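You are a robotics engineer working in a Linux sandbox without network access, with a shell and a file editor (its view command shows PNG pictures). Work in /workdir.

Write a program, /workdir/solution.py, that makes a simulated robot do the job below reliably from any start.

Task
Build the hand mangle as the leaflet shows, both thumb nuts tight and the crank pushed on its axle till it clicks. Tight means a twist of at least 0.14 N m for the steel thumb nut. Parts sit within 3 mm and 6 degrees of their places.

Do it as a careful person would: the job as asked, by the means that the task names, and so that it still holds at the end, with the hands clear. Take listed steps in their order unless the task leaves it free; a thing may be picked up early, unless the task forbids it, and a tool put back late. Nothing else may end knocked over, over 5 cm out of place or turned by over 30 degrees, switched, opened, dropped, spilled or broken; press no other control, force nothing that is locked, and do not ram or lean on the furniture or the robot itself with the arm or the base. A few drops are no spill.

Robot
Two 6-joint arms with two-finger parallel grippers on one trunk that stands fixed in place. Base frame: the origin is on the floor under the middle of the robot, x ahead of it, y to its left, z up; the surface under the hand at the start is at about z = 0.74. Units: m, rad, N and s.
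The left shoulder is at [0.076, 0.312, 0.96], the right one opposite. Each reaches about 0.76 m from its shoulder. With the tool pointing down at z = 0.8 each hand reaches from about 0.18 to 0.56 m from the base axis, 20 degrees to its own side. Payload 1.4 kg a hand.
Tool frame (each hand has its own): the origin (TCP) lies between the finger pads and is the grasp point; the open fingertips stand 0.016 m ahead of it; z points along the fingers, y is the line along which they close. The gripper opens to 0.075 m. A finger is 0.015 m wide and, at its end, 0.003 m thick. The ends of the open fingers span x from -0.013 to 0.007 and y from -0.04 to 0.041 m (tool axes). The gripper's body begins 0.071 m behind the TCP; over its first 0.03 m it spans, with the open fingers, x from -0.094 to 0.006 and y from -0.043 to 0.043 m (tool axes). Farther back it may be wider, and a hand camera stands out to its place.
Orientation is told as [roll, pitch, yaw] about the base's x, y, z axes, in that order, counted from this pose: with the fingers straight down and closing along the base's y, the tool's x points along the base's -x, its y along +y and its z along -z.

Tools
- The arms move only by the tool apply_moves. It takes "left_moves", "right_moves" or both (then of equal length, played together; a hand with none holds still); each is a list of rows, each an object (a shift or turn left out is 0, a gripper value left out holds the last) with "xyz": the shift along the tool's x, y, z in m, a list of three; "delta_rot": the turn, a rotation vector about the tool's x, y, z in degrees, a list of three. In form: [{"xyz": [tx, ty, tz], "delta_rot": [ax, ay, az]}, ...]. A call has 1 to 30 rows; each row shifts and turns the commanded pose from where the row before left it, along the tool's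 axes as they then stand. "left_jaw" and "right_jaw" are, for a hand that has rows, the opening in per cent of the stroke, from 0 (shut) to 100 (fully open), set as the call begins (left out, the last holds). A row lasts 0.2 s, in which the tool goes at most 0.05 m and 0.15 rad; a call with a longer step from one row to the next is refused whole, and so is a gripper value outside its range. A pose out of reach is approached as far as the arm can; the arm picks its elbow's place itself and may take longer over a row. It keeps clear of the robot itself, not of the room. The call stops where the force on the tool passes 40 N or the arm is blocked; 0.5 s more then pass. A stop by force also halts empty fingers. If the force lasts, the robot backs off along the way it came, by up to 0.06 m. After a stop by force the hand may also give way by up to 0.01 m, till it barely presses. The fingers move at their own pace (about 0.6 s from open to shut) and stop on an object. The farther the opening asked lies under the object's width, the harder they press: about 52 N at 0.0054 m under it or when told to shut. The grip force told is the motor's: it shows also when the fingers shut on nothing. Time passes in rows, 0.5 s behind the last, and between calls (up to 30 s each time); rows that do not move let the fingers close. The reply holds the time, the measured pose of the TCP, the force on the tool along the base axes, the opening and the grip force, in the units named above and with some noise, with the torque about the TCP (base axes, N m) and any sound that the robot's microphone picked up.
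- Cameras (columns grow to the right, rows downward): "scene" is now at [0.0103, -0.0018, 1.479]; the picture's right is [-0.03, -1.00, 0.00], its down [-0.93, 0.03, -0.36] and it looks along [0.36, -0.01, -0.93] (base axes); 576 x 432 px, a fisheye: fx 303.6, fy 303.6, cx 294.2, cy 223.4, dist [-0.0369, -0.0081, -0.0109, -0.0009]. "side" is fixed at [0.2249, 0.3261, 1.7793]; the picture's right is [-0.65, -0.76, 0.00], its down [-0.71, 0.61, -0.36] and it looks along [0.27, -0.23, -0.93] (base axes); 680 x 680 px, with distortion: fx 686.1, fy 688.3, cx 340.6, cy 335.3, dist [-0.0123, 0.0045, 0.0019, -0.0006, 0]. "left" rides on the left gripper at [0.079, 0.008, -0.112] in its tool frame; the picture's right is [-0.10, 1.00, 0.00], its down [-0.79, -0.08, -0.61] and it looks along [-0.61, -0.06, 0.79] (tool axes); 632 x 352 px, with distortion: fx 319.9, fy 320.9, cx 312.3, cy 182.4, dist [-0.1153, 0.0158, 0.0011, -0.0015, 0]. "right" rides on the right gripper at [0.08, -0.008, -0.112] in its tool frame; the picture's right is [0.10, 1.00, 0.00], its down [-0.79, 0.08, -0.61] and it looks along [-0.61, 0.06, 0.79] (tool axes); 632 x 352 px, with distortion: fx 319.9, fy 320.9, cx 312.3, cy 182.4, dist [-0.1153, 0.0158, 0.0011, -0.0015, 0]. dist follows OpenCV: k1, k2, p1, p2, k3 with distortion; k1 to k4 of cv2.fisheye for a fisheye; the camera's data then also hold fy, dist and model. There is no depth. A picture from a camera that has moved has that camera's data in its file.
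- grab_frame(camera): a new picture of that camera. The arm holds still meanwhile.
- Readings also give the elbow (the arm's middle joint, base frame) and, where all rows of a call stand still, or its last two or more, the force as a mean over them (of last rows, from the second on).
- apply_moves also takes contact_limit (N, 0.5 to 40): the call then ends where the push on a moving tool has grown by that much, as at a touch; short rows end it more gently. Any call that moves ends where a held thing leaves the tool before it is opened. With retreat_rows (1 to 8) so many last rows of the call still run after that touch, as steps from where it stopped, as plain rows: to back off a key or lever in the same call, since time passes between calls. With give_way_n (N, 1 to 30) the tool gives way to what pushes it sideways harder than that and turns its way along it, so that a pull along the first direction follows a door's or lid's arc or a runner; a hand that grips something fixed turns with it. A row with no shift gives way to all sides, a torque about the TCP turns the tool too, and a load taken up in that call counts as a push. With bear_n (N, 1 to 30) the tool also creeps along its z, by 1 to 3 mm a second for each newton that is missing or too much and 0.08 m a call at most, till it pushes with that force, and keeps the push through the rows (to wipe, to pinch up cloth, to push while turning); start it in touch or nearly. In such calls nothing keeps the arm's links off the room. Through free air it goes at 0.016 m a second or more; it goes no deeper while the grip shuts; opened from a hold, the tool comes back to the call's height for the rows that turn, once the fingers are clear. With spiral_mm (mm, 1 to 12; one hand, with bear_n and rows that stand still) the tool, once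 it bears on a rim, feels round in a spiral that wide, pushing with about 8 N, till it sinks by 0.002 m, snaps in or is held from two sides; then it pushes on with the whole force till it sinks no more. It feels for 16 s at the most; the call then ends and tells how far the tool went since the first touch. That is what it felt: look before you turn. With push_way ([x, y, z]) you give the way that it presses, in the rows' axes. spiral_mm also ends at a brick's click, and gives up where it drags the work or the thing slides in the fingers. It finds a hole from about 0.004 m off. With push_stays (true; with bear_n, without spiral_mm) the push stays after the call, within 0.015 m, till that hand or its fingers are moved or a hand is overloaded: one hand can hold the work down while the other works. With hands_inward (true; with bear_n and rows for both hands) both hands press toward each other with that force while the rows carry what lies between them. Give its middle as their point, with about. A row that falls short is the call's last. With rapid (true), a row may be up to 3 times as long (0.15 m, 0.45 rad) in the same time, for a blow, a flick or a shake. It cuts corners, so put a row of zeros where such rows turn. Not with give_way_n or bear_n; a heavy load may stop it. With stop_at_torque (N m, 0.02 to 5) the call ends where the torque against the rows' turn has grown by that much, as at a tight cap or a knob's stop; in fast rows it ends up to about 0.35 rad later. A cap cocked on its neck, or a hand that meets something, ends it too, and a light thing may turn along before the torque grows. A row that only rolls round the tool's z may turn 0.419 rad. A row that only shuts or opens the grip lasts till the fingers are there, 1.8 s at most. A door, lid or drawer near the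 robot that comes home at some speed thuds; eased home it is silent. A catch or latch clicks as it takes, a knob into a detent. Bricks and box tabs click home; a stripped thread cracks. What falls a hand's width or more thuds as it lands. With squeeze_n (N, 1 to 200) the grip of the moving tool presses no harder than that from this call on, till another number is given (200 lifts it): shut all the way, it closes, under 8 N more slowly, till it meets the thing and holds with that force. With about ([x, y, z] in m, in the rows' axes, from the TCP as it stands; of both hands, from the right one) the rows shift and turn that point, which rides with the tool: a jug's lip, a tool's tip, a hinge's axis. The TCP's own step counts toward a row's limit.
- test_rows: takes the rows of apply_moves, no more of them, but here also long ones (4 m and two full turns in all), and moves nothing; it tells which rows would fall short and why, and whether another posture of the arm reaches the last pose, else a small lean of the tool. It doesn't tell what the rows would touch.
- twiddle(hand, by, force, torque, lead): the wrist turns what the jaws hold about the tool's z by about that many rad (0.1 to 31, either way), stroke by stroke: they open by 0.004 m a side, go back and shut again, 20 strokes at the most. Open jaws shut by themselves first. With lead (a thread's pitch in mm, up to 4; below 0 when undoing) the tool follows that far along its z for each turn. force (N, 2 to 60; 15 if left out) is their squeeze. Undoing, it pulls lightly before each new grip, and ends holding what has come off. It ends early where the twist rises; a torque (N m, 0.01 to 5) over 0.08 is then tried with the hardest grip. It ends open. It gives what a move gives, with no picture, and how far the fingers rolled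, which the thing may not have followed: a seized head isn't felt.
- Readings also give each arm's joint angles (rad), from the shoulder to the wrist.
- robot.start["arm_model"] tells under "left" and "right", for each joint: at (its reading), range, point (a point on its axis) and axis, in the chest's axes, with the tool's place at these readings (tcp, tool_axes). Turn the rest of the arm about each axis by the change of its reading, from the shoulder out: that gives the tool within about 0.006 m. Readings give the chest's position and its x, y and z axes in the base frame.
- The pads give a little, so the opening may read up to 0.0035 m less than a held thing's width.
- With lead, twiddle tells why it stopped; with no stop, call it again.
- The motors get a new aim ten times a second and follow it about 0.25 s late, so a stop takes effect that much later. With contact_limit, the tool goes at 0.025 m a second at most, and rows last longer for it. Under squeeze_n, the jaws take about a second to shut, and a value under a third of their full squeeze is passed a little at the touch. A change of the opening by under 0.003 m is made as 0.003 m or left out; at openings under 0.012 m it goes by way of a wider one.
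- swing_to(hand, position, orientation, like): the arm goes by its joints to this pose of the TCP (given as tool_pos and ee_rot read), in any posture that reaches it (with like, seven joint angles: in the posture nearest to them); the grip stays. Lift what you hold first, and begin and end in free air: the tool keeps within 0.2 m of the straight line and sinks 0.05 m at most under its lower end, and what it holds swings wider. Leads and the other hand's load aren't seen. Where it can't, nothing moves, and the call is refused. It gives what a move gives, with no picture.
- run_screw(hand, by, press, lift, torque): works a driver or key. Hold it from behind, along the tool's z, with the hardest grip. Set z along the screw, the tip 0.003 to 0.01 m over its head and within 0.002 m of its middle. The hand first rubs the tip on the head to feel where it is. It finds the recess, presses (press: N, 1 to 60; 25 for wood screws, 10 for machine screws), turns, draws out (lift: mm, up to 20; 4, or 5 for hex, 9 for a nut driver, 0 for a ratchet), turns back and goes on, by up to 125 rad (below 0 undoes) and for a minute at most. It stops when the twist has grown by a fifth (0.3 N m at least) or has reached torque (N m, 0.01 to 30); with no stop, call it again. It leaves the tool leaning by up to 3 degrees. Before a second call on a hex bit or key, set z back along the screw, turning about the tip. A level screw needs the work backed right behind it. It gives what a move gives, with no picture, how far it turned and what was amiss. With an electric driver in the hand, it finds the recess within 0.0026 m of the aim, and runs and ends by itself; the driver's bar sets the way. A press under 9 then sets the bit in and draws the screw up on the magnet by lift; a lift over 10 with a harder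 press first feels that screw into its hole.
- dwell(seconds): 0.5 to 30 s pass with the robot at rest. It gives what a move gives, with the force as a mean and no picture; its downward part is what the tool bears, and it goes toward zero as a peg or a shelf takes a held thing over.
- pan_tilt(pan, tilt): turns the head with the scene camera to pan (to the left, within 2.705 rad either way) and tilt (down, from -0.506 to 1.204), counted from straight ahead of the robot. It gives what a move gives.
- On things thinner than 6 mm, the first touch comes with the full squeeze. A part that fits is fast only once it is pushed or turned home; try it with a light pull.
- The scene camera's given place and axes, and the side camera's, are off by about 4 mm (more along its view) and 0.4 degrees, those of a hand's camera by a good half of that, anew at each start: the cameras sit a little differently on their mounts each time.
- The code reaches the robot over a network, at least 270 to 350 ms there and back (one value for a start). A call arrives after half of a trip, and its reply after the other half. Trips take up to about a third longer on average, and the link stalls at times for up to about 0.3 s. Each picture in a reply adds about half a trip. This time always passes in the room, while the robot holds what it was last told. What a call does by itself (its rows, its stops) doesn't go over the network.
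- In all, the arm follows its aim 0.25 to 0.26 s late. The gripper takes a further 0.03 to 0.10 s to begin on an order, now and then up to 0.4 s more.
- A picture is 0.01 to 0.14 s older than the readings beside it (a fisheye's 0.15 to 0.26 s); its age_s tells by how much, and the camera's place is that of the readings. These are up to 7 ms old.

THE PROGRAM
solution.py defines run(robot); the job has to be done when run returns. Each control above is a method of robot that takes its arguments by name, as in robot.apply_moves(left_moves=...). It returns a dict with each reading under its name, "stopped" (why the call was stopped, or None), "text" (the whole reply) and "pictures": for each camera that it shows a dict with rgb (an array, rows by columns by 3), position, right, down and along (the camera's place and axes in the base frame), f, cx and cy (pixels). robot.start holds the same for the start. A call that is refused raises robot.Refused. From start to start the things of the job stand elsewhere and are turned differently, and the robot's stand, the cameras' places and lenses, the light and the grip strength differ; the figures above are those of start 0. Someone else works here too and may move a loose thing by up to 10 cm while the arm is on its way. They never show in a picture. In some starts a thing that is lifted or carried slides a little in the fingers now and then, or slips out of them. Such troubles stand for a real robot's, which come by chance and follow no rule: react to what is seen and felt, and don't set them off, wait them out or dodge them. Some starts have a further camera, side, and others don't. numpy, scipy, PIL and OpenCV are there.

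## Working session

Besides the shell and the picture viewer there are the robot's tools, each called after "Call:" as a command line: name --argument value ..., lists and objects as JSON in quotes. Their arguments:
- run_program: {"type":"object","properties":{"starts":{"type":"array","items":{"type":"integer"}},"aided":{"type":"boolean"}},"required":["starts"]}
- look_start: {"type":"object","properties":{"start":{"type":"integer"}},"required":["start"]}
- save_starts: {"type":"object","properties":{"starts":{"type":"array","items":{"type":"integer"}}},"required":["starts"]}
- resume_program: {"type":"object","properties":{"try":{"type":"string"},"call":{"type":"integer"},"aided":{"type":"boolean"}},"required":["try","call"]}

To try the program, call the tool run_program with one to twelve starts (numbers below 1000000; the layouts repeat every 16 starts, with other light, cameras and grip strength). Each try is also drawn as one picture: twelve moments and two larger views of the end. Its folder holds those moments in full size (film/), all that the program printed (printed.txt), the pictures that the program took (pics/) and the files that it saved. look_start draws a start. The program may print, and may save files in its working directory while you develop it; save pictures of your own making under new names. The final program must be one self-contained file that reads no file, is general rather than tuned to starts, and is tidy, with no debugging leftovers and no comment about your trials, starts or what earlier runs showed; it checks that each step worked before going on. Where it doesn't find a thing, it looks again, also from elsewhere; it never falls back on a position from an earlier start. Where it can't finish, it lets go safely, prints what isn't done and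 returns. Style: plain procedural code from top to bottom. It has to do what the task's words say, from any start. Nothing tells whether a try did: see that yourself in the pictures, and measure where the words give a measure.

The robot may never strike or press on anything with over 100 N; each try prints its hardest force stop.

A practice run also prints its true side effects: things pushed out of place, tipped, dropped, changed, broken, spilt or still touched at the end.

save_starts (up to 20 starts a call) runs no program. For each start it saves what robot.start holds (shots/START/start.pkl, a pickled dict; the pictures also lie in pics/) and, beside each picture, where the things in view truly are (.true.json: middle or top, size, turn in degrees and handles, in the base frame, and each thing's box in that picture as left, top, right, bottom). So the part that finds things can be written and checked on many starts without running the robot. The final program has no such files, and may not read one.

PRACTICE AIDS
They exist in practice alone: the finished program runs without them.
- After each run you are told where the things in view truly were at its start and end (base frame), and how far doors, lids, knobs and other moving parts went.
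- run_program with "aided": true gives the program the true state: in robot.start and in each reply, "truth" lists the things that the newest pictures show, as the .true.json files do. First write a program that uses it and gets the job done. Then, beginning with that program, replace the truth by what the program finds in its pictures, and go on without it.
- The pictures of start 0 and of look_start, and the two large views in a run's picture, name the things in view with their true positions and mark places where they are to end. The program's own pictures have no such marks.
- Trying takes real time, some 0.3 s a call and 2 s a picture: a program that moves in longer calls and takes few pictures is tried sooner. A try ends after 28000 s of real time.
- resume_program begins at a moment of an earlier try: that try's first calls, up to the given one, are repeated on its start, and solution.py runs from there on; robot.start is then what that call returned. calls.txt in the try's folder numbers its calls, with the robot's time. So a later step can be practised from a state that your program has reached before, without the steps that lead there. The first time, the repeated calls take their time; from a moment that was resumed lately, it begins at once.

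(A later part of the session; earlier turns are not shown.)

```bash
cd /workdir; cat src/c_belief.py src/d_seeing.py
```

```text
# ---------------------------------------------------------------- what is known: one Kalman filter
# Its state holds where the robot stands, how each arm and camera differs from its readings, and where each
# thing lies. A thing's pose is given on the board or, while it is held, in the tool.

KINDS = dict(base='base', pan='pan', frame_1='frame', frame_2='frame', lower_bearing_1='lower_bearing',
             lower_bearing_2='lower_bearing', lower_roller='lower_roller', upper_roller='upper_roller',
             upper_bearing_1='upper_bearing', upper_bearing_2='upper_bearing', buffer_1='buffer', buffer_2='buffer',
             bar='bar', nut_1='nut', nut_2='nut', apron='apron', crank='crank')
SKIN = {kind: skin(SHAPES[kind]['pieces'], max(5, SHAPES[kind]['radius'] / MM / 10)) for kind in set(KINDS.values())}
ARM_TERMS = dict(zero=([0] * 6, [15, 25, 25, 45, 45, 45]), flex=([0, -12, -5, -35, -80, 0], [1, 15, 15, 30, 60, 40]),
                 play=([-2, -1, 0, 0, -1, -.5], [1.5] * 6), mount=([0] * 6, [9, 5, 5, 6, 12, 2]),
                 eye=([0] * 6, [3, 3, 3, 4, 4, 4]), drift=([0] * 6, [.8, .8, .8, 2.5, 2.5, 2.5]))
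SLOT = {key: np.arange(6) + 6 * i for i, key in
        enumerate(['stand', 'head', *itertools.product(SIDE, ARM_TERMS), *KINDS])}
SAG = np.array([2, 2, -4, 12, 1, 8]) * 1e-3
DRAG = np.array([7, 20, 13, 10, 10, 10]) * 1e-3
STIFFNESS = np.array([80, 80, 80, 13, 10, 10])
WEIGHT_AT = np.array([-40, 0, -100]) * MM
world = {}
things = {}
arms = {}
album = []


def begin(start):
    """Sets up the filter from the first readings."""
    n = 6 * len(SLOT)
    world.update(X=np.zeros(n), P=np.eye(n) * 1e-6, stand=at(-550, 0, -751), home=None, last={})
    things.clear()
    album.clear()
    for hand in SIDE:
        tool = read_tool(start, hand)
        q = inverse(hand, tool)[0]
        arms[hand] = dict(q=q, aim=q, seen_at=q, opening=start[hand + '_opening'], lag=np.array([SAG + DRAG, SAG - DRAG]),
                          sighted=False, adrift=False, busy=False, eye=inv(tool) @ read_camera(start['pictures'][hand]))
        for term, (mean, spread) in ARM_TERMS.items():
            forget((hand, term), np.array(spread) * 1e-3)
            world['X'][SLOT[hand, term]] = np.array(mean) * 1e-3


def read_tool(reply, hand):
    return pose(Rotation.from_euler('xyz', reply[hand + '_ee_rot']).as_matrix(), reply[hand + '_tool_pos']) @ DOWN


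def read_camera(picture):
    u, _, v = np.linalg.svd(np.array([picture['right'], picture['down'], picture['along']], float).T)
    return pose(u @ v, picture['position'])


def spread(mm, mrad):
    return np.r_[np.ones(3) * mm, np.ones(3) * mrad] * 1e-3


def forget(key, sigma):
    i = SLOT[key]
    world['X'][i] = world['P'][i] = world['P'][:, i] = 0
    world['P'][i, i] = np.square(sigma)


def loosen(key, sigma):
    world['P'][SLOT[key], SLOT[key]] += np.square(sigma)


def own_doubt(kind, T, sigma):
    """The covariance of a shape's twist, from the spread of its middle along the axes that T is given in."""
    A = adjoint(pose(T[:3, :3].T, SHAPES[kind]['mid']))
    return A @ np.diag(np.square(sigma)) @ A.T


def put(name, T, sigma, hand=None, seat=None):
    """Takes a thing to be at T; sigma is along the axes of the board, or of the hand that holds it.
    A thing that is built in also has its seat."""
    things[name] = dict(T=T, hand=hand, seat=seat)
    if not hand:
        world['last'][name] = T
    forget(name, sigma)
    world['P'][np.ix_(SLOT[name], SLOT[name])] = own_doubt(KINDS[name], T, sigma)


def stand(X=None):
    """The robot's base frame on the board."""
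    return twist((world['X'] if X is None else X)[..., SLOT['stand']]) @ world['stand']


def table():
    """The place where the board was found, seen from where it is now."""
    return at() if world['home'] is None else stand() @ inv(world['home'])


def arm_frame(hand, X):
    shoulder = at(60, 300 * SIDE[hand], 960)
    return stand(X) @ shoulder @ twist(X[..., SLOT[hand, 'mount']]) @ inv(shoulder)


def joint_error(hand, q, lag, X):
    lever = jacobian(hand, q, WEIGHT_AT)[..., 2, :]
    return X[..., SLOT[hand, 'zero']] + X[..., SLOT[hand, 'flex']] * lever + X[..., SLOT[hand, 'play']] * np.tanh(lag / .003)


def tool(hand, q=None, X=None):
    """Where the tool truly is when the joints read q."""
    X, arm = world['X'] if X is None else X, arms[hand]
    q = arm['q'] if q is None else q
    true = q + joint_error(hand, q, arm['aim'] - arm['q'], X)
    return arm_frame(hand, X) @ forward(hand, true) @ twist(X[..., SLOT[hand, 'drift']])


def joints(hand, T, exact=True):
    """The joint readings that bring the tool to T, and the room left to the joints' limits."""
    X, arm = world['X'], arms[hand]
    true, room = inverse(hand, inv(arm_frame(hand, X)) @ T @ inv(twist(X[SLOT[hand, 'drift']])))
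    q = true - joint_error(hand, arm['q'], arm['aim'] - arm['q'], X)
    if exact:
        q = true - joint_error(hand, q, arm['aim'] - arm['q'], X)
    return q, np.minimum(np.minimum(q - Q_LOW, Q_HIGH - q).min(-1), room + .05)


def own_pose(name, X=None):
    return things[name]['T'] @ twist((world['X'] if X is None else X)[SLOT[name]])


def where(name):
    hand = things[name]['hand']
    return tool(hand) @ own_pose(name) if hand else own_pose(name)


def held(hand):
    return next((name for name, thing in things.items() if thing['hand'] == hand), None)


def lost():
    """Where the things were last that are missing now; they may still be there."""
    return {name: T for name, T in world['last'].items() if name not in things}


def built_in():
    return [name for name, thing in things.items() if thing['seat'] is not None]


def jolt(mm):
    """Allows for a shift of the base in its jig, with all that is built on it."""
    A = np.zeros((len(world['X']), 6))
    for name in {'base', *built_in()} & things.keys():
        A[SLOT[name]] = adjoint(inv(own_pose(name))) * np.array([1, 1, 0, 0, 0, 7]) * mm * MM
    world['P'] += A @ A.T


def shape_of(name):
    return SHAPES[KINDS[name]]


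def middle(name):
    return move(where(name), shape_of(name)['mid'])


# ---------------------------------------------------------------- fitting shapes to a picture's edges

FINGER_NAMES = ('finger_1', 'finger_2')


def project(pic, P):
    """Points in the camera's frame to pixels."""
    z = np.maximum(P[..., 2], 1e-3)
    x, y, d = P[..., 0] / z, P[..., 1] / z, pic['dist']
    r2 = x * x + y * y
    if pic['model'] == 'fisheye':
        r = np.sqrt(r2) + 1e-9
        t = np.arctan(r)
        s = t * np.polyval([d[3], d[2], d[1], d[0], 1], t * t) / r
        u, v = x * s, y * s
    else:
        r2 = np.minimum(r2, 2.5)
        s = 1 + r2 * (d[0] + r2 * (d[1] + r2 * d[4]))
        u, v = x * s + 2 * d[2] * x * y + d[3] * (r2 + 2 * x * x), y * s + d[2] * (r2 + 2 * y * y) + 2 * d[3] * x * y
    return np.stack([pic['f'] * u + pic['cx'], pic['fy'] * v + pic['cy']], -1)


def in_picture(pic, P, border=3):
    uv, size = project(pic, P), np.array(pic['rgb'].shape[1::-1])
    return (P[..., 2] > .02) & ((uv > border) & (uv < size - 1 - border)).all(-1)


def sample(image, uv):
    flat = uv.reshape(-1, 2).astype(np.float32)
    padded = np.vstack([flat, np.zeros((1000 - len(flat) % 1000, 2), np.float32)]).reshape(-1, 1000, 2)
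    values = cv2.remap(image, padded, None, cv2.INTER_LINEAR, borderMode=cv2.BORDER_REPLICATE)
    return values.reshape(padded.size // 2, -1)[:len(flat)].reshape(*uv.shape[:-1], *image.shape[2:])


def camera(pic, X=None):
    X, hand = world['X'] if X is None else X, pic['hand']
    if 'view' in pic:
        return pic['view']
    if hand:
        return tool(hand, X=X) @ arms[hand]['eye'] @ twist(X[..., SLOT[hand, 'eye']])
    return stand(X) @ pic['read'] @ twist(X[..., SLOT['head']])


def bodies(pic, X=None):
    """All that a picture may show: name -> (shape, pose in the camera's frame)."""
    X, hand = world['X'] if X is None else X, pic['hand']
    view = inv(camera(pic, X))
    out = {'board': (SHAPES['board'], view)}
    if hand:
        grip = inv(arms[hand]['eye'] @ twist(X[SLOT[hand, 'eye']]))
        out['palm'] = (PALM, grip)
        out.update({name: (FINGERS[s], grip @ shift(EY * s * pic['opening'] / 2)) for name, s in zip(FINGER_NAMES, BOTH)})
    out.update({name: (shape_of(name), view @ T) for name, T in lost().items()})
    for name, thing in things.items():
        if thing['hand'] in (None, hand):
            out[name] = (shape_of(name), (grip if thing['hand'] else view) @ own_pose(name, X))
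    return out


def hidden(P, posed):
    """Which points (camera's frame) lie behind one of the posed shapes."""
    distance = np.linalg.norm(P, axis=1)
    rays, out = P / distance[:, None], np.zeros(len(P), bool)
    for body, M in posed:
        for c in body['pieces']:
            mid = move(M, c['mid'])
            near = np.flatnonzero(~out & (mid @ mid - (rays @ mid) ** 2 < c['radius'] ** 2))
            if len(near):
                normals = c['planes'][:, :3] @ M[:3, :3].T
                slope = rays[near] @ normals.T
                t = (normals @ M[:3, 3] - c['planes'][:, 3] - 8e-5) / np.where(np.abs(slope) < 1e-9, 1e-9, slope)
                enter, leave = np.where(slope < 0, t, 0).max(1), np.where(slope >= 0, t, 9).min(1)
                out[near[enter < np.minimum(leave, distance[near])]] = True
    return out


def facing_edges(body, eye):
    """The edge points that face an eye (shape's frame)."""
    E = body['edges']
    ray = unit(eye - E[:, :3])
    a, b = (ray * E[:, 6:9]).sum(1), (ray * E[:, 9:12]).sum(1)
    low, high = np.minimum(a, b), np.maximum(a, b)
    return np.flatnonzero(np.choose(E[:, 13].astype(int), [(high > 0) & ((low < 0) | (low > .08)), low > 0, a > .2, a * b < 0]))


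def edge_weight(E, eye):
    """An outline counts for more than an edge between two faces in view."""
    ray = eye - E[:, :3]
    return E[:, 12] * np.where(np.minimum((ray * E[:, 6:9]).sum(1), (ray * E[:, 9:12]).sum(1)) > 0, .5, 1)


def lit(upward):
    """Glossy steel stands out where it faces up; elsewhere it mirrors what it lies on."""
    return np.clip(.15 + 2 * upward, .15, 1)


def visible_edges(pic, posed, names):
    found = {}
    for name in names:
        body, M = posed[name]
        i = facing_edges(body, inv(M)[:3, 3])
        C = move(M, body['edges'][i, :3])
        inside = in_picture(pic, C)
        found[name] = i[inside], C[inside]
    covered = hidden(np.vstack([C for i, C in found.values()]), posed.values())
    parts = np.split(covered, np.cumsum([len(i) for i, C in found.values()]))
    return {name: i[~part] for (name, (i, C)), part in zip(found.items(), parts) if (~part).sum() > 5}


def edge_geometry(pic, body, M, i):
    """For edge points: pixel, normal in the picture, how a twist of the shape moves them along it, and weight."""
    E = body['edges'][i]
    C = move(M, E[:, :3])
    uv = project(pic, C)
    D = np.stack([project(pic, C + 1e-5 * M[:3, k]) - uv for k in range(3)], 2) / 1e-5
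    tangent = np.einsum('nij,nj->ni', D, E[:, 3:6])
    normal = unit(tangent)[:, ::-1] * [1, -1]
    g = np.einsum('ni,nij->nj', normal, D)
    weight = edge_weight(E, inv(M)[:3, 3]) * np.minimum(np.linalg.norm(tangent, axis=1) * E[:, 14] / 3, 1)
    weight *= lit(unit(E[:, 6:9] + E[:, 9:12]) @ (pic['up'] @ M[:3, :3]) + 2 * (1 - E[:, 15]))
    return uv, normal, np.c_[g, np.cross(E[:, :3], g)], weight


def find_edges(pic, uv, normal, reach):
    """The offset along the normal to the likeliest edge within reach pixels, and how sure it is."""
    s = np.arange(-reach - 1.5, reach + 1.6, .5)
    across = np.array([-1.2, 0, 1.2])[:, None] * (normal[:, ::-1] * [1, -1])[:, None, None]
    line = sample(pic['image'], uv[:, None, None] + s[:, None, None] * normal[:, None, None] + across).mean(2)
    step = np.linalg.norm(line[:, 3:] - line[:, :-3], axis=2)
    contrast = step / np.sqrt((line[:, 3:] + line[:, :-3]).mean(2) / 2 + 20)
    s = (s[3:] + s[:-3]) / 2
    peak = (step[:, 1:-1] >= step[:, :-2]) & (step[:, 1:-1] > step[:, 2:])
    score = peak * np.sqrt(contrast[:, 1:-1]) * np.exp(-(s[1:-1] / reach) ** 2)
    rows, k = np.arange(len(uv)), score.argmax(1) + 1
    sure = np.clip((contrast[rows, k] - .35) / 1.5, 0, 1) * peak.any(1)
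    # an edge's true place shows in the light itself, not in the picture's gamma-coded values
    light = (line + 8) ** 2
    step = np.linalg.norm(light[:, 3:] - light[:, :-3], axis=2)
    near = (k[:, None] + [-1, 0, 1]).clip(1, len(s) - 2)
    k = near[rows, step[rows[:, None], near].argmax(1)]
    a, b, c = step[rows, k - 1], step[rows, k], step[rows, k + 1]
    return s[k] + (.25 * (a - c) / np.minimum(a - 2 * b + c, -1e-6)).clip(-.5, .5), sure


def edge_terms(pic, body, M, i, reach):
    uv, normal, J, weight = edge_geometry(pic, body, M, i)
    return (J, *find_edges(pic, uv, normal, reach), weight)


def edge_evidence(terms, x, reach):
    """Robust normal equations of edge terms at the twist x, and the share of the edges that is matched."""
    J, offset, sure, weight = terms
    miss = offset - J @ x
    w = sure * weight / (1 + (miss * 4 / reach) ** 2) ** 2 / (reach / 2) ** 2
    return J.T @ (J * w[:, None]), J.T @ (w * offset), weight @ ((sure > .12) * np.exp(-(miss / .8) ** 2)) / (weight.sum() + 1e-9)


def fit_one(pic, body, M, doubt, others):
    """Fits one shape from the guess M, whose twist has the covariance doubt. Returns pose, match and amount."""
    guess, prior = M, np.linalg.inv(doubt)
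    for k, reach in enumerate((4, 3, 2, 1.5)):
        if k % 2 == 0:
            seen = visible_edges(pic, {**others, 'it': (body, M)}, ['it'])
        if not seen:
            return M, 0, 0
        terms, x, off = edge_terms(pic, body, M, seen['it'], reach), np.zeros(6), untwist(inv(guess) @ M)
        for _ in range(3):
            H, b, match = edge_evidence(terms, x, reach)
            x = np.linalg.solve(H + prior, b - prior @ off)
        M = M @ twist(x)
    return M, match, terms[3].sum()


def camera_slopes(pic, X):
    """How the camera's own twist depends on the state: on the board, and on the hand."""
    hand = pic['hand']
    used = np.concatenate([SLOT['stand']] + ([SLOT[hand, term] for term in ARM_TERMS] if hand else [SLOT['head']]))
    on_board, on_hand = np.zeros((2, 6, len(X)))
    on_board[:, used] = untwist(inv(camera(pic, X)) @ camera(pic, X + np.eye(len(X))[used] * 1e-6)).T / 1e-6
    if hand:
        on_hand[:, SLOT[hand, 'eye']] = np.eye(6)
    return on_board, on_hand


def fit_all(pic, X, names, reaches):
    """One iterated update of the filter, begun at X. Returns state, information and (match, amount) per thing."""
    prior = np.linalg.inv(world['P'])
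    on_board, on_hand = camera_slopes(pic, X)
    H, matches = prior, {}
    for k, reach in enumerate(reaches):
        posed, blocks = bodies(pic, X), {}
        if k % 2 == 0:
            seen = visible_edges(pic, posed, names)
        for name, i in seen.items():
            body, M = posed[name]
            carried = name in FINGER_NAMES or name in things and things[name]['hand']
            A = -adjoint(inv(M)) @ (on_hand if carried else on_board)
            if name in things:
                A[:, SLOT[name]] += np.eye(6)
            # no shape is exact, so no picture pins it down better than this
            slack = .3 if name in FINGER_NAMES else .15
            blocks[name] = edge_terms(pic, body, M, i, reach), A, np.diag(spread(slack, slack / body['radius']) ** 2)
        dx = np.zeros(len(X))
        for _ in range(3):
            H, g = prior.copy(), prior @ (world['X'] - X)
            for name, (terms, A, noise) in blocks.items():
                h, b, match = edge_evidence(terms, A @ dx, reach)
                soften = np.linalg.inv(np.eye(6) + h @ noise)
                H += A.T @ soften @ h @ A
                g += A.T @ soften @ b
                matches[name] = match, terms[3].sum()
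            dx = np.linalg.solve(H, g)
        X = X + dx
    return X, H, matches


def edge_maps(pic):
    """For eight directions: how clearly each pixel is on an edge that runs that way (up to 127)."""
    if 'maps' not in pic:
        smooth = cv2.GaussianBlur(np.float32(pic['rgb']), (0, 0), .8)
        gx, gy = cv2.Sobel(smooth, -1, 1, 0) / 5.3, cv2.Sobel(smooth, -1, 0, 1) / 5.3
        xx, xy, yy = (gx * gx).sum(2), (gx * gy).sum(2), (gy * gy).sum(2)
        strength = np.clip((np.sqrt((xx + yy) / (smooth.mean(2) + 20)) - .3) / 1.2, 0, 1)
        angle = .5 * np.arctan2(2 * xy, xx - yy)
        pic['maps'] = np.stack([np.uint8(127 * strength * np.cos(angle - k * np.pi / 8) ** 8 + .5) for k in range(8)])
    return pic['maps']


def widened(pic, size):
    """The edge maps made size pixels lenient, with clutter counting against them and an empty border."""
    if ('wide', size) not in pic:
        wide = np.stack([cv2.GaussianBlur(cv2.dilate(m, np.ones((size, size))), (0, 0), size * .3) for m in edge_maps(pic)])
        pic['wide', size] = np.pad(np.int8(wide) - np.int8(.7 * wide.mean(0) + .5), ((0, 0), (1, 1), (1, 1)))
    return pic['wide', size]


def support(maps, bins, uv, weights=None):
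    """The mean of the maps at the pixels, between -1 and 1."""
    u, v = np.moveaxis((uv + 1.5).astype(np.int32), -1, 0)
    return np.average(maps[bins, v.clip(0, maps.shape[1] - 1), u.clip(0, maps.shape[2] - 1)], -1, weights) / 127


def direction_bins(normal):
    return np.round(np.arctan2(normal[..., 1], normal[..., 0]) / np.pi * 8).astype(int) % 8


def peaks(score, places, apart, count):
    """The indices of the best scores whose places lie apart."""
    score, best = score.astype(float), []
    while len(best) < count and score.max() > -np.inf:
        best.append(score.argmax())
        score[(np.abs(places - places[best[-1]]) <= apart).all(1)] = -np.inf
    return best


def likely_views(pic, names, doubt, count):
    """Twists of the camera, drawn from its doubt and bred toward those under which the shapes' edges are found."""
    posed = bodies(pic)
    seen = visible_edges(pic, posed, names)
    if not seen:
        return np.zeros((1, 6))
    rows = []
    for name, i in seen.items():
        body, M = posed[name]
        uv, normal, J, weight = edge_geometry(pic, body, M, i)
        rows.append(np.c_[move(M, body['edges'][i, :3]), J @ adjoint(inv(M)), direction_bins(normal), weight])
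    rows = np.vstack(rows)
    rows = rows[np.searchsorted(np.cumsum(rows[:, 10]), np.linspace(0, rows[:, 10].sum(), 252)[1:-1])]
    C, J, bins = rows[:, :3], rows[:, 3:9], rows[:, 9].astype(int)
    rng, firmness = np.random.default_rng(0), np.linalg.inv(doubt)
    trials = rng.normal(size=(count, 6)) @ np.linalg.cholesky(doubt).T * 1.2
    for width in (11, 9, 7, 5, 5, 3):
        maps = widened(pic, width)
        score = np.concatenate([support(maps, bins, project(pic, move(batch, C)))
                                for batch in np.array_split(inv(twist(trials)), len(trials) // 300 + 1)])
        score -= .002 * (trials @ firmness * trials).sum(1)
        best = trials[peaks(score, trials @ np.linalg.cholesky(J.T @ J / len(J) + 1e-3 * firmness), width / 5, 25)]
        step = np.linalg.cholesky(np.linalg.inv(J.T @ J / len(J) / (width / 4) ** 2 + 2 * firmness))
        trials = np.vstack([best, np.repeat(best, 40, 0) + rng.normal(size=(40 * len(best), 6)) @ step.T])
    return best[:4]


def agreement(matches, names):
    """How well, and on how many edges, the named shapes agree with a picture."""
    rows = [matches[name] for name in names if name in matches]
    amount = sum(n for m, n in rows)
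    return sum(m * n for m, n in rows) / (amount + 10), amount


def update(pic, names, guides, search=0):
    """Fits the filter to a picture. With search, it first tries so many views for the shapes named as guides.
    Returns the state, its covariance, the matches and the guides' agreement."""
    starts, reaches, P = [world['X']], (5, 4, 3, 2, 1.5, 1.5), world['P']
    if search:
        A = camera_slopes(pic, world['X'])[guides == FINGER_NAMES]
        doubt = A @ P @ A.T + np.diag(spread(.1, .1) ** 2)
        starts = world['X'] + likely_views(pic, guides, doubt, search) @ np.linalg.solve(doubt, A @ P)
    X, H, matches = max((fit_all(pic, X, names, reaches) for X in starts), key=lambda fit: agreement(fit[2], guides))
    wrong = [name for name, (match, amount) in matches.items() if match < .25 and name in things and name != 'base']
    if wrong:
        X, H, rest = fit_all(pic, X, [name for name in names if name not in wrong], (2, 1.5))
        matches.update(rest)
    P = np.linalg.inv(H)
    return X, (P + P.T) / 2, matches, agreement(matches, [name for name in guides if name not in wrong])


def take_picture(robot, name):
    pic = dict(robot.grab_frame(camera=name)['pictures'][name], hand=name if name in SIDE else None)
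    pic.update(image=pic['rgb'].astype(np.float32), read=read_camera(pic), up=read_camera(pic)[2, :3], matches={})
    if pic['hand']:
        arm = arms[name]
        pic.update(opening=arm['opening'])
        # the arm's unexplained error fades into a new one as the arm moves
        kept, i = np.exp(-np.linalg.norm(arm['q'] - arm['seen_at']) / .6 - .03), SLOT[name, 'drift']
        world['X'][i] *= kept
        world['P'][i] *= kept
        world['P'][:, i] *= kept
        loosen((name, 'drift'), np.array(ARM_TERMS['drift'][1]) * 1e-3 * np.sqrt(1 - kept ** 2))
        arm['seen_at'] = arm['q']
    loosen('stand', np.array([.1, .1, 0, 0, 0, .3]) * 1e-3)
    jolt(.1)
    for thing in things.keys() - {'base'}:
        loosen(thing, spread(.1, 1))
    return pic


def digest(pic, search=0):
    """Learns from a picture, searching more widely if it does not show what was expected."""
    hand = pic['hand']
    if hand and not arms[hand]['sighted']:
        X, P, matches, (match, amount) = update(pic, FINGER_NAMES, FINGER_NAMES, 1500)
        if match > .5:
            world.update(X=X, P=P)
            arms[hand]['sighted'] = True
    names = ['board'] + [name for name in bodies(pic) if name in things]
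    guides = ['board'] + [name for name in names[1:] if not things[name]['hand']]
    A = camera_slopes(pic, world['X'])[0]
    unsure = np.diag(A @ world['P'] @ A.T)[3:].max() > .008 ** 2
    X, P, matches, (match, amount) = update(pic, names, guides, search or 4000 * unsure)
    if match < .5 and amount > 80 and hand:
        calm = world['P'].copy()
        loosen('stand', np.array([12, 12, 0, 0, 0, 25]) * 1e-3)
        loosen((hand, 'zero'), spread(8, 15))
        wider = update(pic, names, guides, 4000)
        if wider[3][0] > match + .1:
            X, P, matches, (match, amount) = wider
        world['P'] = calm
    pic.update(matches=matches, match=match, sound=match > .35 or amount <= 80)
    if pic['sound']:
        world.update(X=X, P=P)
    pic['view'] = camera(pic)
    return pic
```

```bash
cd /workdir; cat src/e_moving.py; cat src/g_start.py
```

```text
# ---------------------------------------------------------------- keeping clear

def balls(points, radius):
    points = np.reshape(points, (-1, 3))
    return np.c_[points, np.full(len(points), radius * MM)]


BODY_BALLS = np.vstack([
    balls(grid(np.linspace(-84, -3, 6), np.linspace(-35, 35, 6), [-77]) * MM, 12),
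    balls(grid([-72, -44, -16], [-22, 0, 22], [-98]) * MM, 24), balls(grid([-44], [0], [-125]) * MM, 38),
    balls(grid([-44], [0], [-165, -220]) * MM, 54), balls(grid(np.arange(0, 70, 16), [0], [-122]) * MM, 17),
    balls(grid([82], [0], [-120]) * MM, 25)])
FINGER_BALLS = {s: np.vstack([balls(skin(FINGERS[s]['pieces'][:1], 4.5), 0), balls(skin(FINGERS[s]['pieces'][1:], 11), 1)])
                for s in BOTH}


def finger_balls(opening):
    return np.vstack([FINGER_BALLS[s] + [0, s * opening / 2, 0, 0] for s in BOTH])


def hand_balls(opening):
    return np.vstack([BODY_BALLS, finger_balls(opening)])


def laden_balls(hand):
    name, B = held(hand), hand_balls(arms[hand]['opening'])
    return np.vstack([B, balls(move(own_pose(name), SKIN[KINDS[name]]), 0)]) if name else B


def obstacles():
    posed = dict(room=(ROOM, table()), trunk=(TRUNK, stand()), board=(SHAPES['board'], at()))
    posed.update({name: (shape_of(name), own_pose(name)) for name, thing in things.items() if not thing['hand']})
    if len(things) < len(KINDS):
        posed.update({name: (shape_of(name), T) for name, T in lost().items()}, unknown=(UNKNOWN, at()))
    return list(posed.values())


def clearance(T, B, posed, far=.03):
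    """For each pose T: the gap between the balls B, carried by it, and the posed shapes (at most far)."""
    if np.size(T) / 16 * len(B) > 3e5:
        halves = np.array_split(np.reshape(T, (-1, 4, 4)), 2)
        return np.concatenate([clearance(half, B, posed, far) for half in halves]).reshape(np.shape(T)[:-2])
    P = np.ascontiguousarray(move(np.reshape(T, (-1, 4, 4)), B[:, :3]).reshape(-1, 3).T, np.float32)
    radius = np.tile(B[:, 3], len(P.T) // len(B)).astype(np.float32)
    gap = np.full(len(radius), far)

    def near(i, V):
        low, high = V.min(0) - far, V.max(0) + far
        for k in (2, 1, 0):
            i = i[np.abs(P[k, i] - (low[k] + high[k]) / 2) < (high[k] - low[k]) / 2 + radius[i]]
        return i

    everywhere = np.arange(len(radius))
    for body, M in posed:
        some = near(everywhere, move(M, body['V']))
        for c in body['pieces'] if len(some) else ():
            i = near(some, move(M, c['V']))
            gap[i] = np.minimum(gap[i], outside([c], move(inv(M), P[:, i].T)) - radius[i])
    return gap.reshape(np.shape(T)[:-2] + (len(B),)).min(-1)


# ---------------------------------------------------------------- moving the arms
# The joints are soft and have friction, so each trails its command by a lag that depends on the way it last moved.

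WIND_UP = np.array([8, 20, 20, 14, 10, 10]) * 1e-3
WEIGHTS = dict(frame=1.7, lower_roller=3.3, upper_roller=3.4, bar=1.)


class Stopped(Exception):
    """A move ended early."""


def note(reply):
    for hand, arm in arms.items():
        arm.update(q=inverse(hand, read_tool(reply, hand))[0], opening=reply[hand + '_opening'])
    return reply


def strides(hand, path):
    T = forward(hand, path)
    return untwist(inv(T[:-1]) @ T[1:])


def lengths(steps, shift_per_row, turn_per_row):
    return np.maximum(np.linalg.norm(steps[:, :3], axis=1) / shift_per_row, np.linalg.norm(steps[:, 3:], axis=1) / turn_per_row)


def between(path, s):
    return np.array([np.interp(s, np.arange(len(path)), column) for column in np.transpose(path)]).T


def play(robot, aims, **options):
    """Commands joint angles, a row at a time; aims holds a path for each hand that moves."""
    paths = {hand: np.vstack([arms[hand]['aim'], np.clip(path, Q_LOW + .005, Q_HIGH - .005)]) for hand, path in aims.items()}
    cuts = np.max([lengths(strides(hand, path), .045, .14) for hand, path in paths.items()], axis=0).astype(int) + 1
    s = np.r_[0, np.cumsum(np.repeat(1 / cuts, cuts))]
    for first in range(0, len(s) - 1, 30):
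        rows = {}
        for hand, path in paths.items():
            part = between(path, s[first:first + 31])
            rows[hand + '_moves'] = [dict(xyz=x[:3].tolist(), delta_rot=(x[3:] / DEG).tolist()) for x in strides(hand, part)]
            arms[hand]['aim'] = part[-1]
        reply = note(robot.apply_moves(**rows, **options))
        if reply['stopped']:
            for hand in aims:
                lose_aim(hand)
            raise Stopped(reply['stopped'])
    return reply


def relax(hand):
    """The command under which the arm stays where it is without pressing on anything."""
    return arms[hand]['q'] - arms[hand]['lag'].mean(0)


def burden(hand, q):
    """What to add to the command for the arm to bear the thing that it holds."""
    name = held(hand)
    if not name:
        return 0
    return jacobian(hand, q, move(own_pose(name), shape_of(name)['mid']))[..., 2, :] * WEIGHTS.get(KINDS[name], .4) / STIFFNESS


def lose_aim(hand):
    arms[hand].update(aim=relax(hand) + burden(hand, arms[hand]['q']), adrift=True)


def regain_aim(robot, hand):
    """After a call that moved the command by itself, sets it anew. The hand has to be in free air."""
    arm = arms[hand]
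    if arm['adrift']:
        T = forward(hand, arm['aim'])
        note(robot.swing_to(hand=hand, position=T[:3, 3].tolist(), like=np.insert(arm['aim'], 2, 0).tolist(),
                            orientation=Rotation.from_matrix((T @ DOWN)[:3, :3]).as_euler('xyz').tolist()))
        arm['adrift'] = False


def paced(hand, corners, speed=.03):
    """Rows along straight lines in the joints, with a gentle start and end; speed is in m a row."""
    dense = between(corners, np.linspace(0, len(corners) - 1, 20 * len(corners) - 19))
    s = np.r_[0, np.cumsum(lengths(strides(hand, dense), speed, speed * 4.2) + 1e-9)]
    count = int(s[-1]) + 2
    pace = np.cumsum(np.minimum(np.minimum(np.arange(count), np.arange(count)[::-1]) + 1, 2))
    return between(dense, np.interp(pace / pace[-1] * s[-1], s, np.arange(len(dense))))


def ahead_of(hand, path):
    """The commands under which the readings follow the path; also each joint's last way and how far it went so."""
    arm = arms[hand]
    way = (arm['aim'] > relax(hand) + burden(hand, arm['q'])).astype(int)
    turned_at, extreme, aims = arm['q'].copy(), arm['q'].copy(), []
    for q in path:
        onward = (q - extreme) * (2 * way - 1)
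        turning = onward < -1e-3
        way = np.where(turning, 1 - way, way)
        turned_at, extreme = np.where(turning, extreme, turned_at), np.where(turning | (onward > 0), q, extreme)
        aims.append(q - arm['lag'][way, np.arange(6)])
    return np.array(aims) + burden(hand, path), way, np.abs(extreme - turned_at)


def glide(robot, hand, path, free=True, **options):
    """Leads the readings along the path. From a move in free air it learns the joints' lag."""
    arm = arms[hand]
    if (np.minimum(path - Q_LOW, Q_HIGH - path) < -.04).any():
        raise Stopped('out of reach')
    aims, way, run = ahead_of(hand, path)
    play(robot, {hand: np.vstack([aims, aims[-1]])}, **options)
    if free:
        if np.abs(arm['q'] - path[-1]).max() > .08:
            lose_aim(hand)
            raise Stopped('off course')
        j = np.flatnonzero(run > .7 * WIND_UP)
        usual = np.array([SAG + DRAG, SAG - DRAG])[way[j], j]
        arm['lag'][way[j], j] = np.clip((arm['q'] - arm['aim'] + burden(hand, arm['q']))[j], usual - .02, usual + .02)


def line(hand, start, end, step):
    """The joints' rows for a straight move of the tool."""
    x = untwist(inv(start) @ end)
    count = int(lengths(x[None], step, step * 6)[0]) + 1
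    return joints(hand, start @ twist(np.outer(np.arange(1, count + 1) / count, x)))[0]


def run_up(hand, T, way, run):
    """A path that ends with a straight run to T along the way, and in which every joint arrives with its known lag."""
    start = shift(-way * run) @ T
    first, second, last = joints(hand, np.array([shift(-way * .009) @ start, start, T]))[0]
    sense = np.where(last - second > -1e-3, 1, -1)
    wound = second - sense * np.maximum(sense * (second - first), WIND_UP - np.abs(last - second))
    return np.vstack([paced(hand, [arms[hand]['q'], wound], .012), between([wound, second], [.33, .67, 1]),
                      line(hand, start, T, max(.003, run / 6))])


def raised(q, angle):
    """The arm lifted at the shoulder, the tool still pointing about the same way."""
    return np.clip(q + np.multiply.outer(angle, [0, -1, 0, 1, 0, 0]), Q_LOW + .05, Q_HIGH - .05)


def route(hand, goal):
    """Corners of the cheapest clear way in the joints from here to the goal."""
    q, lifts = arms[hand]['q'], np.array([0, .08, .17, .28, .42, .6])
    ways = [np.array([q, raised(q, a), raised(goal, b), goal]) for a, b in grid(lifts, lifts) if abs(a - b) < .45]
    s = np.r_[.5, np.linspace(1, 2, 5 + int(np.abs(goal - q).max() * 14)), 2.5]
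    T = tool(hand, np.array([between(way, np.r_[0, s, 3]) for way in ways]))
    B = laden_balls(hand)
    gaps = clearance(T, np.vstack([B[:len(BODY_BALLS)], B[len(BODY_BALLS)::2]]), obstacles())
    steps = np.linalg.norm(np.diff(T[..., :3, 3], axis=1), axis=2) + .1 * np.linalg.norm(np.diff(T[..., :3, 0], axis=1), axis=2)
    tight = np.maximum(.028 - (gaps[:, 1:] + gaps[:, :-1]) / 2, 0) / .01
    worse = np.maximum(np.minimum(gaps[:, [0, -1]].min(1), .01) - gaps.min(1), 0) / .01
    return ways[np.argmin((steps * (1 + 2 * tight ** 2)).sum(1) + worse)]


def park_pose(hand):
    return inverse(hand, at(300, 520 * SIDE[hand], 1010) @ turn(EZ, .6 * SIDE[hand]) @ turn(EY, -.3) @ DOWN)[0]


def travel(robot, hand, goal, **options):
    """Takes a hand to the joint angles goal, the other one having made way."""
    other = OTHER[hand]
    if np.abs(arms[other]['q'] - park_pose(other)).max() > .2 and not arms[other]['busy']:
        regain_aim(robot, other)
        glide(robot, other, paced(other, route(other, park_pose(other))))
    regain_aim(robot, hand)
    glide(robot, hand, paced(hand, route(hand, goal)), **options)


def jaw(hand, opening):
    return {hand + '_jaw': float(np.clip(opening / .075, 0, 1) * 100)}


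def set_jaws(robot, hand, opening, rows=2, **options):
    return play(robot, {hand: [arms[hand]['aim']] * rows}, **jaw(hand, opening), **options)


def straight(robot, hand, T, step=.012, **options):
    glide(robot, hand, line(hand, tool(hand), T, step), False, **options)


def miss(hand, T, point=(0, 0, 0)):
    """How far a point of the tool is from where it would be at the tool pose T."""
    return move(tool(hand), point) - move(T, point)


def arrive(robot, hand, T):
    """Comes to T along the fingers, and does so again while the readings show the fingertips beside it."""
    for _ in range(3):
        glide(robot, hand, run_up(hand, T, T[:3, 2], .02))
        if np.linalg.norm(np.cross(miss(hand, T, .01 * EZ), T[:3, 2])) < .0015:
            break


def pressing(hand, force, point=(0, 0, 0)):
    """What to add to the command for a point of the tool to press with a force (board's axes) where it is."""
    return jacobian(hand, arms[hand]['q'], point)[:3].T @ (force @ stand()[:3, :3]) / STIFFNESS


def pushing(hand, T, force, point=(0, 0, 0), step=.005):
    """The commands for a straight move to T at whose end a point of the tool presses with a force."""
    aims = ahead_of(hand, line(hand, tool(hand), T, step))[0]
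    aims = aims[np.minimum(np.arange(max(len(aims), 4) + 1), len(aims) - 1)] + pressing(hand, force, point)
    return aims + np.outer([.75, .5, .25] + [0] * (len(aims) - 3), arms[hand]['aim'] - aims[0])


# ---------------------------------------------------------------- looking from somewhere

def view_pose(hand, target, distance, bearing, elevation):
    """Tool poses whose camera has the target in the part of the picture that the fingers leave free."""
    sight = turn(EZ, bearing) @ turn(EY, elevation) @ pose(np.array([[0, 0, 1], [1, 0, 0], [0, 1, 0]]))
    return shift(target) @ sight @ shift(np.multiply.outer(-distance, EZ)) @ turn(EX, -15 * DEG) @ inv(arms[hand]['eye'])


def view(robot, target, distance=.25, hands=tuple(SIDE), askew=0):
    """Looks at a point from a good place; askew (rad) asks for a view more from one side."""
    best = []
    for hand in hands:
        toward = target - move(stand(), [.06, .3 * SIDE[hand], .96])
        d, aside, elevation = grid(distance * np.array([.85, 1, 1.2]), np.arange(-60, 61, 20) * DEG, np.arange(30, 71, 10) * DEG).T
        T = view_pose(hand, target, d, np.arctan2(toward[1], toward[0]) + aside, elevation)
        q, room = joints(hand, T, False)
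        eyes = (T @ arms[hand]['eye'])[:, :3, 3]
        rays = target + unit(eyes - target)[:, None] * np.arange(.05, .2, .01)[:, None]
        score = (np.minimum(room, .15) * 30 + clearance(T, laden_balls(hand), obstacles()) * 300 +
                 clearance(shift(rays), balls(np.zeros(3), 0), obstacles(), .012).min(1) * 80 -
                 (aside - askew) ** 2 - 3 * (elevation - 55 * DEG) ** 2 - 8 * (d / distance - 1) ** 2 -
                 2 * np.linalg.norm(toward[:2]) - .1 * np.abs(q - arms[hand]['q']).sum(1))
        best.append((score.max(), hand, q[score.argmax()]))
    score, hand, q = max(best, key=lambda option: option[0])
    travel(robot, hand, q, **({} if held(hand) else jaw(hand, 0 if arms[hand]['sighted'] else .075)))
    return look(robot, hand)


# ---------------------------------------------------------------- finding the kit

JIG_PLACES = dict(
    frame_1=at(FRAME_JIGS[0], 195) @ turn(EZ, np.pi / 2), frame_2=at(FRAME_JIGS[1], 195) @ turn(EZ, np.pi / 2),
    lower_roller=at(-65, ROLLER_JIGS[0], 17) @ turn(EZ, -np.pi / 2), upper_roller=at(-65, ROLLER_JIGS[1], 17) @ turn(EZ, -np.pi / 2),
    bar=at(*BAR_JIG, 8))


def find_board(robot):
    """Finds the board with the head camera."""
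    for tilt in (1.1, .95, 1.2):
        note(robot.pan_tilt(pan=0, tilt=tilt))
        note(robot.dwell(seconds=.5))
        pic = take_picture(robot, 'scene')
        forget('head', spread(4, 8))
        forget('stand', np.array([60, 80, 4, .1, .1, 100]) * 1e-3)
        put('base', at(), spread(.01, .01))
        for name, T in JIG_PLACES.items():
            put(name, T, spread(1, 15) * ON_FLAT)
        if digest(pic, 20000)['match'] > .35:
            return True
    return False



SURVEY = np.array([(-60, 140, 0), (-90, 280, 0), (-215, 280, 0), (-215, 130, 0), (-215, -10, 0), (-70, -130, 0),
                   (-215, -160, 0), (-215, -330, 0), (-80, -370, 0), (30, -290, 0)]) * MM


def survey(robot):
    """Looks over the whole board, left hand first."""
    for target in SURVEY:
        view(robot, target, .22 if target[0] < -.1 else .26, ['left' if target[1] > -.05 else 'right'])


def find(robot, name):
    """Looks round until a thing is found, beginning where it was last."""
    targets = np.vstack([SURVEY, move(table(), SURVEY[2:] - [.04, 0, 0]), move(table(), [[-.1, .43, 0], [-.1, -.47, 0], [.15, -.4, 0]])])
    if name in world['last']:
        last = move(world['last'][name], shape_of(name)['mid'])
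        targets = np.vstack([[last] * 2, targets[np.argsort(np.linalg.norm(targets - last, axis=1))]])
    for count, target in enumerate([*targets, *targets]):
        askew = .6 * (-1) ** (count + count // len(targets))
        vote = discover(name, album)
        if .05 < vote < .7:
            place = middle(name)
            del things[name]
            view(robot, place, .19 + SHAPES[KINDS[name]]['radius'] / 2, askew=askew)
            vote = discover(name, album)
        if vote > (.35 if count < len(targets) else .2):
            return True
        things.pop(name, None)
        view(robot, target, .24, askew=askew)
    return False


def find_missing(robot):
    """Finds all things whose place is not known, the large ones first. Returns those that it could not find."""
    return [name for name in sorted(KINDS, key=lambda name: -shape_of(name)['radius']) if name not in things and not find(robot, name)]
```

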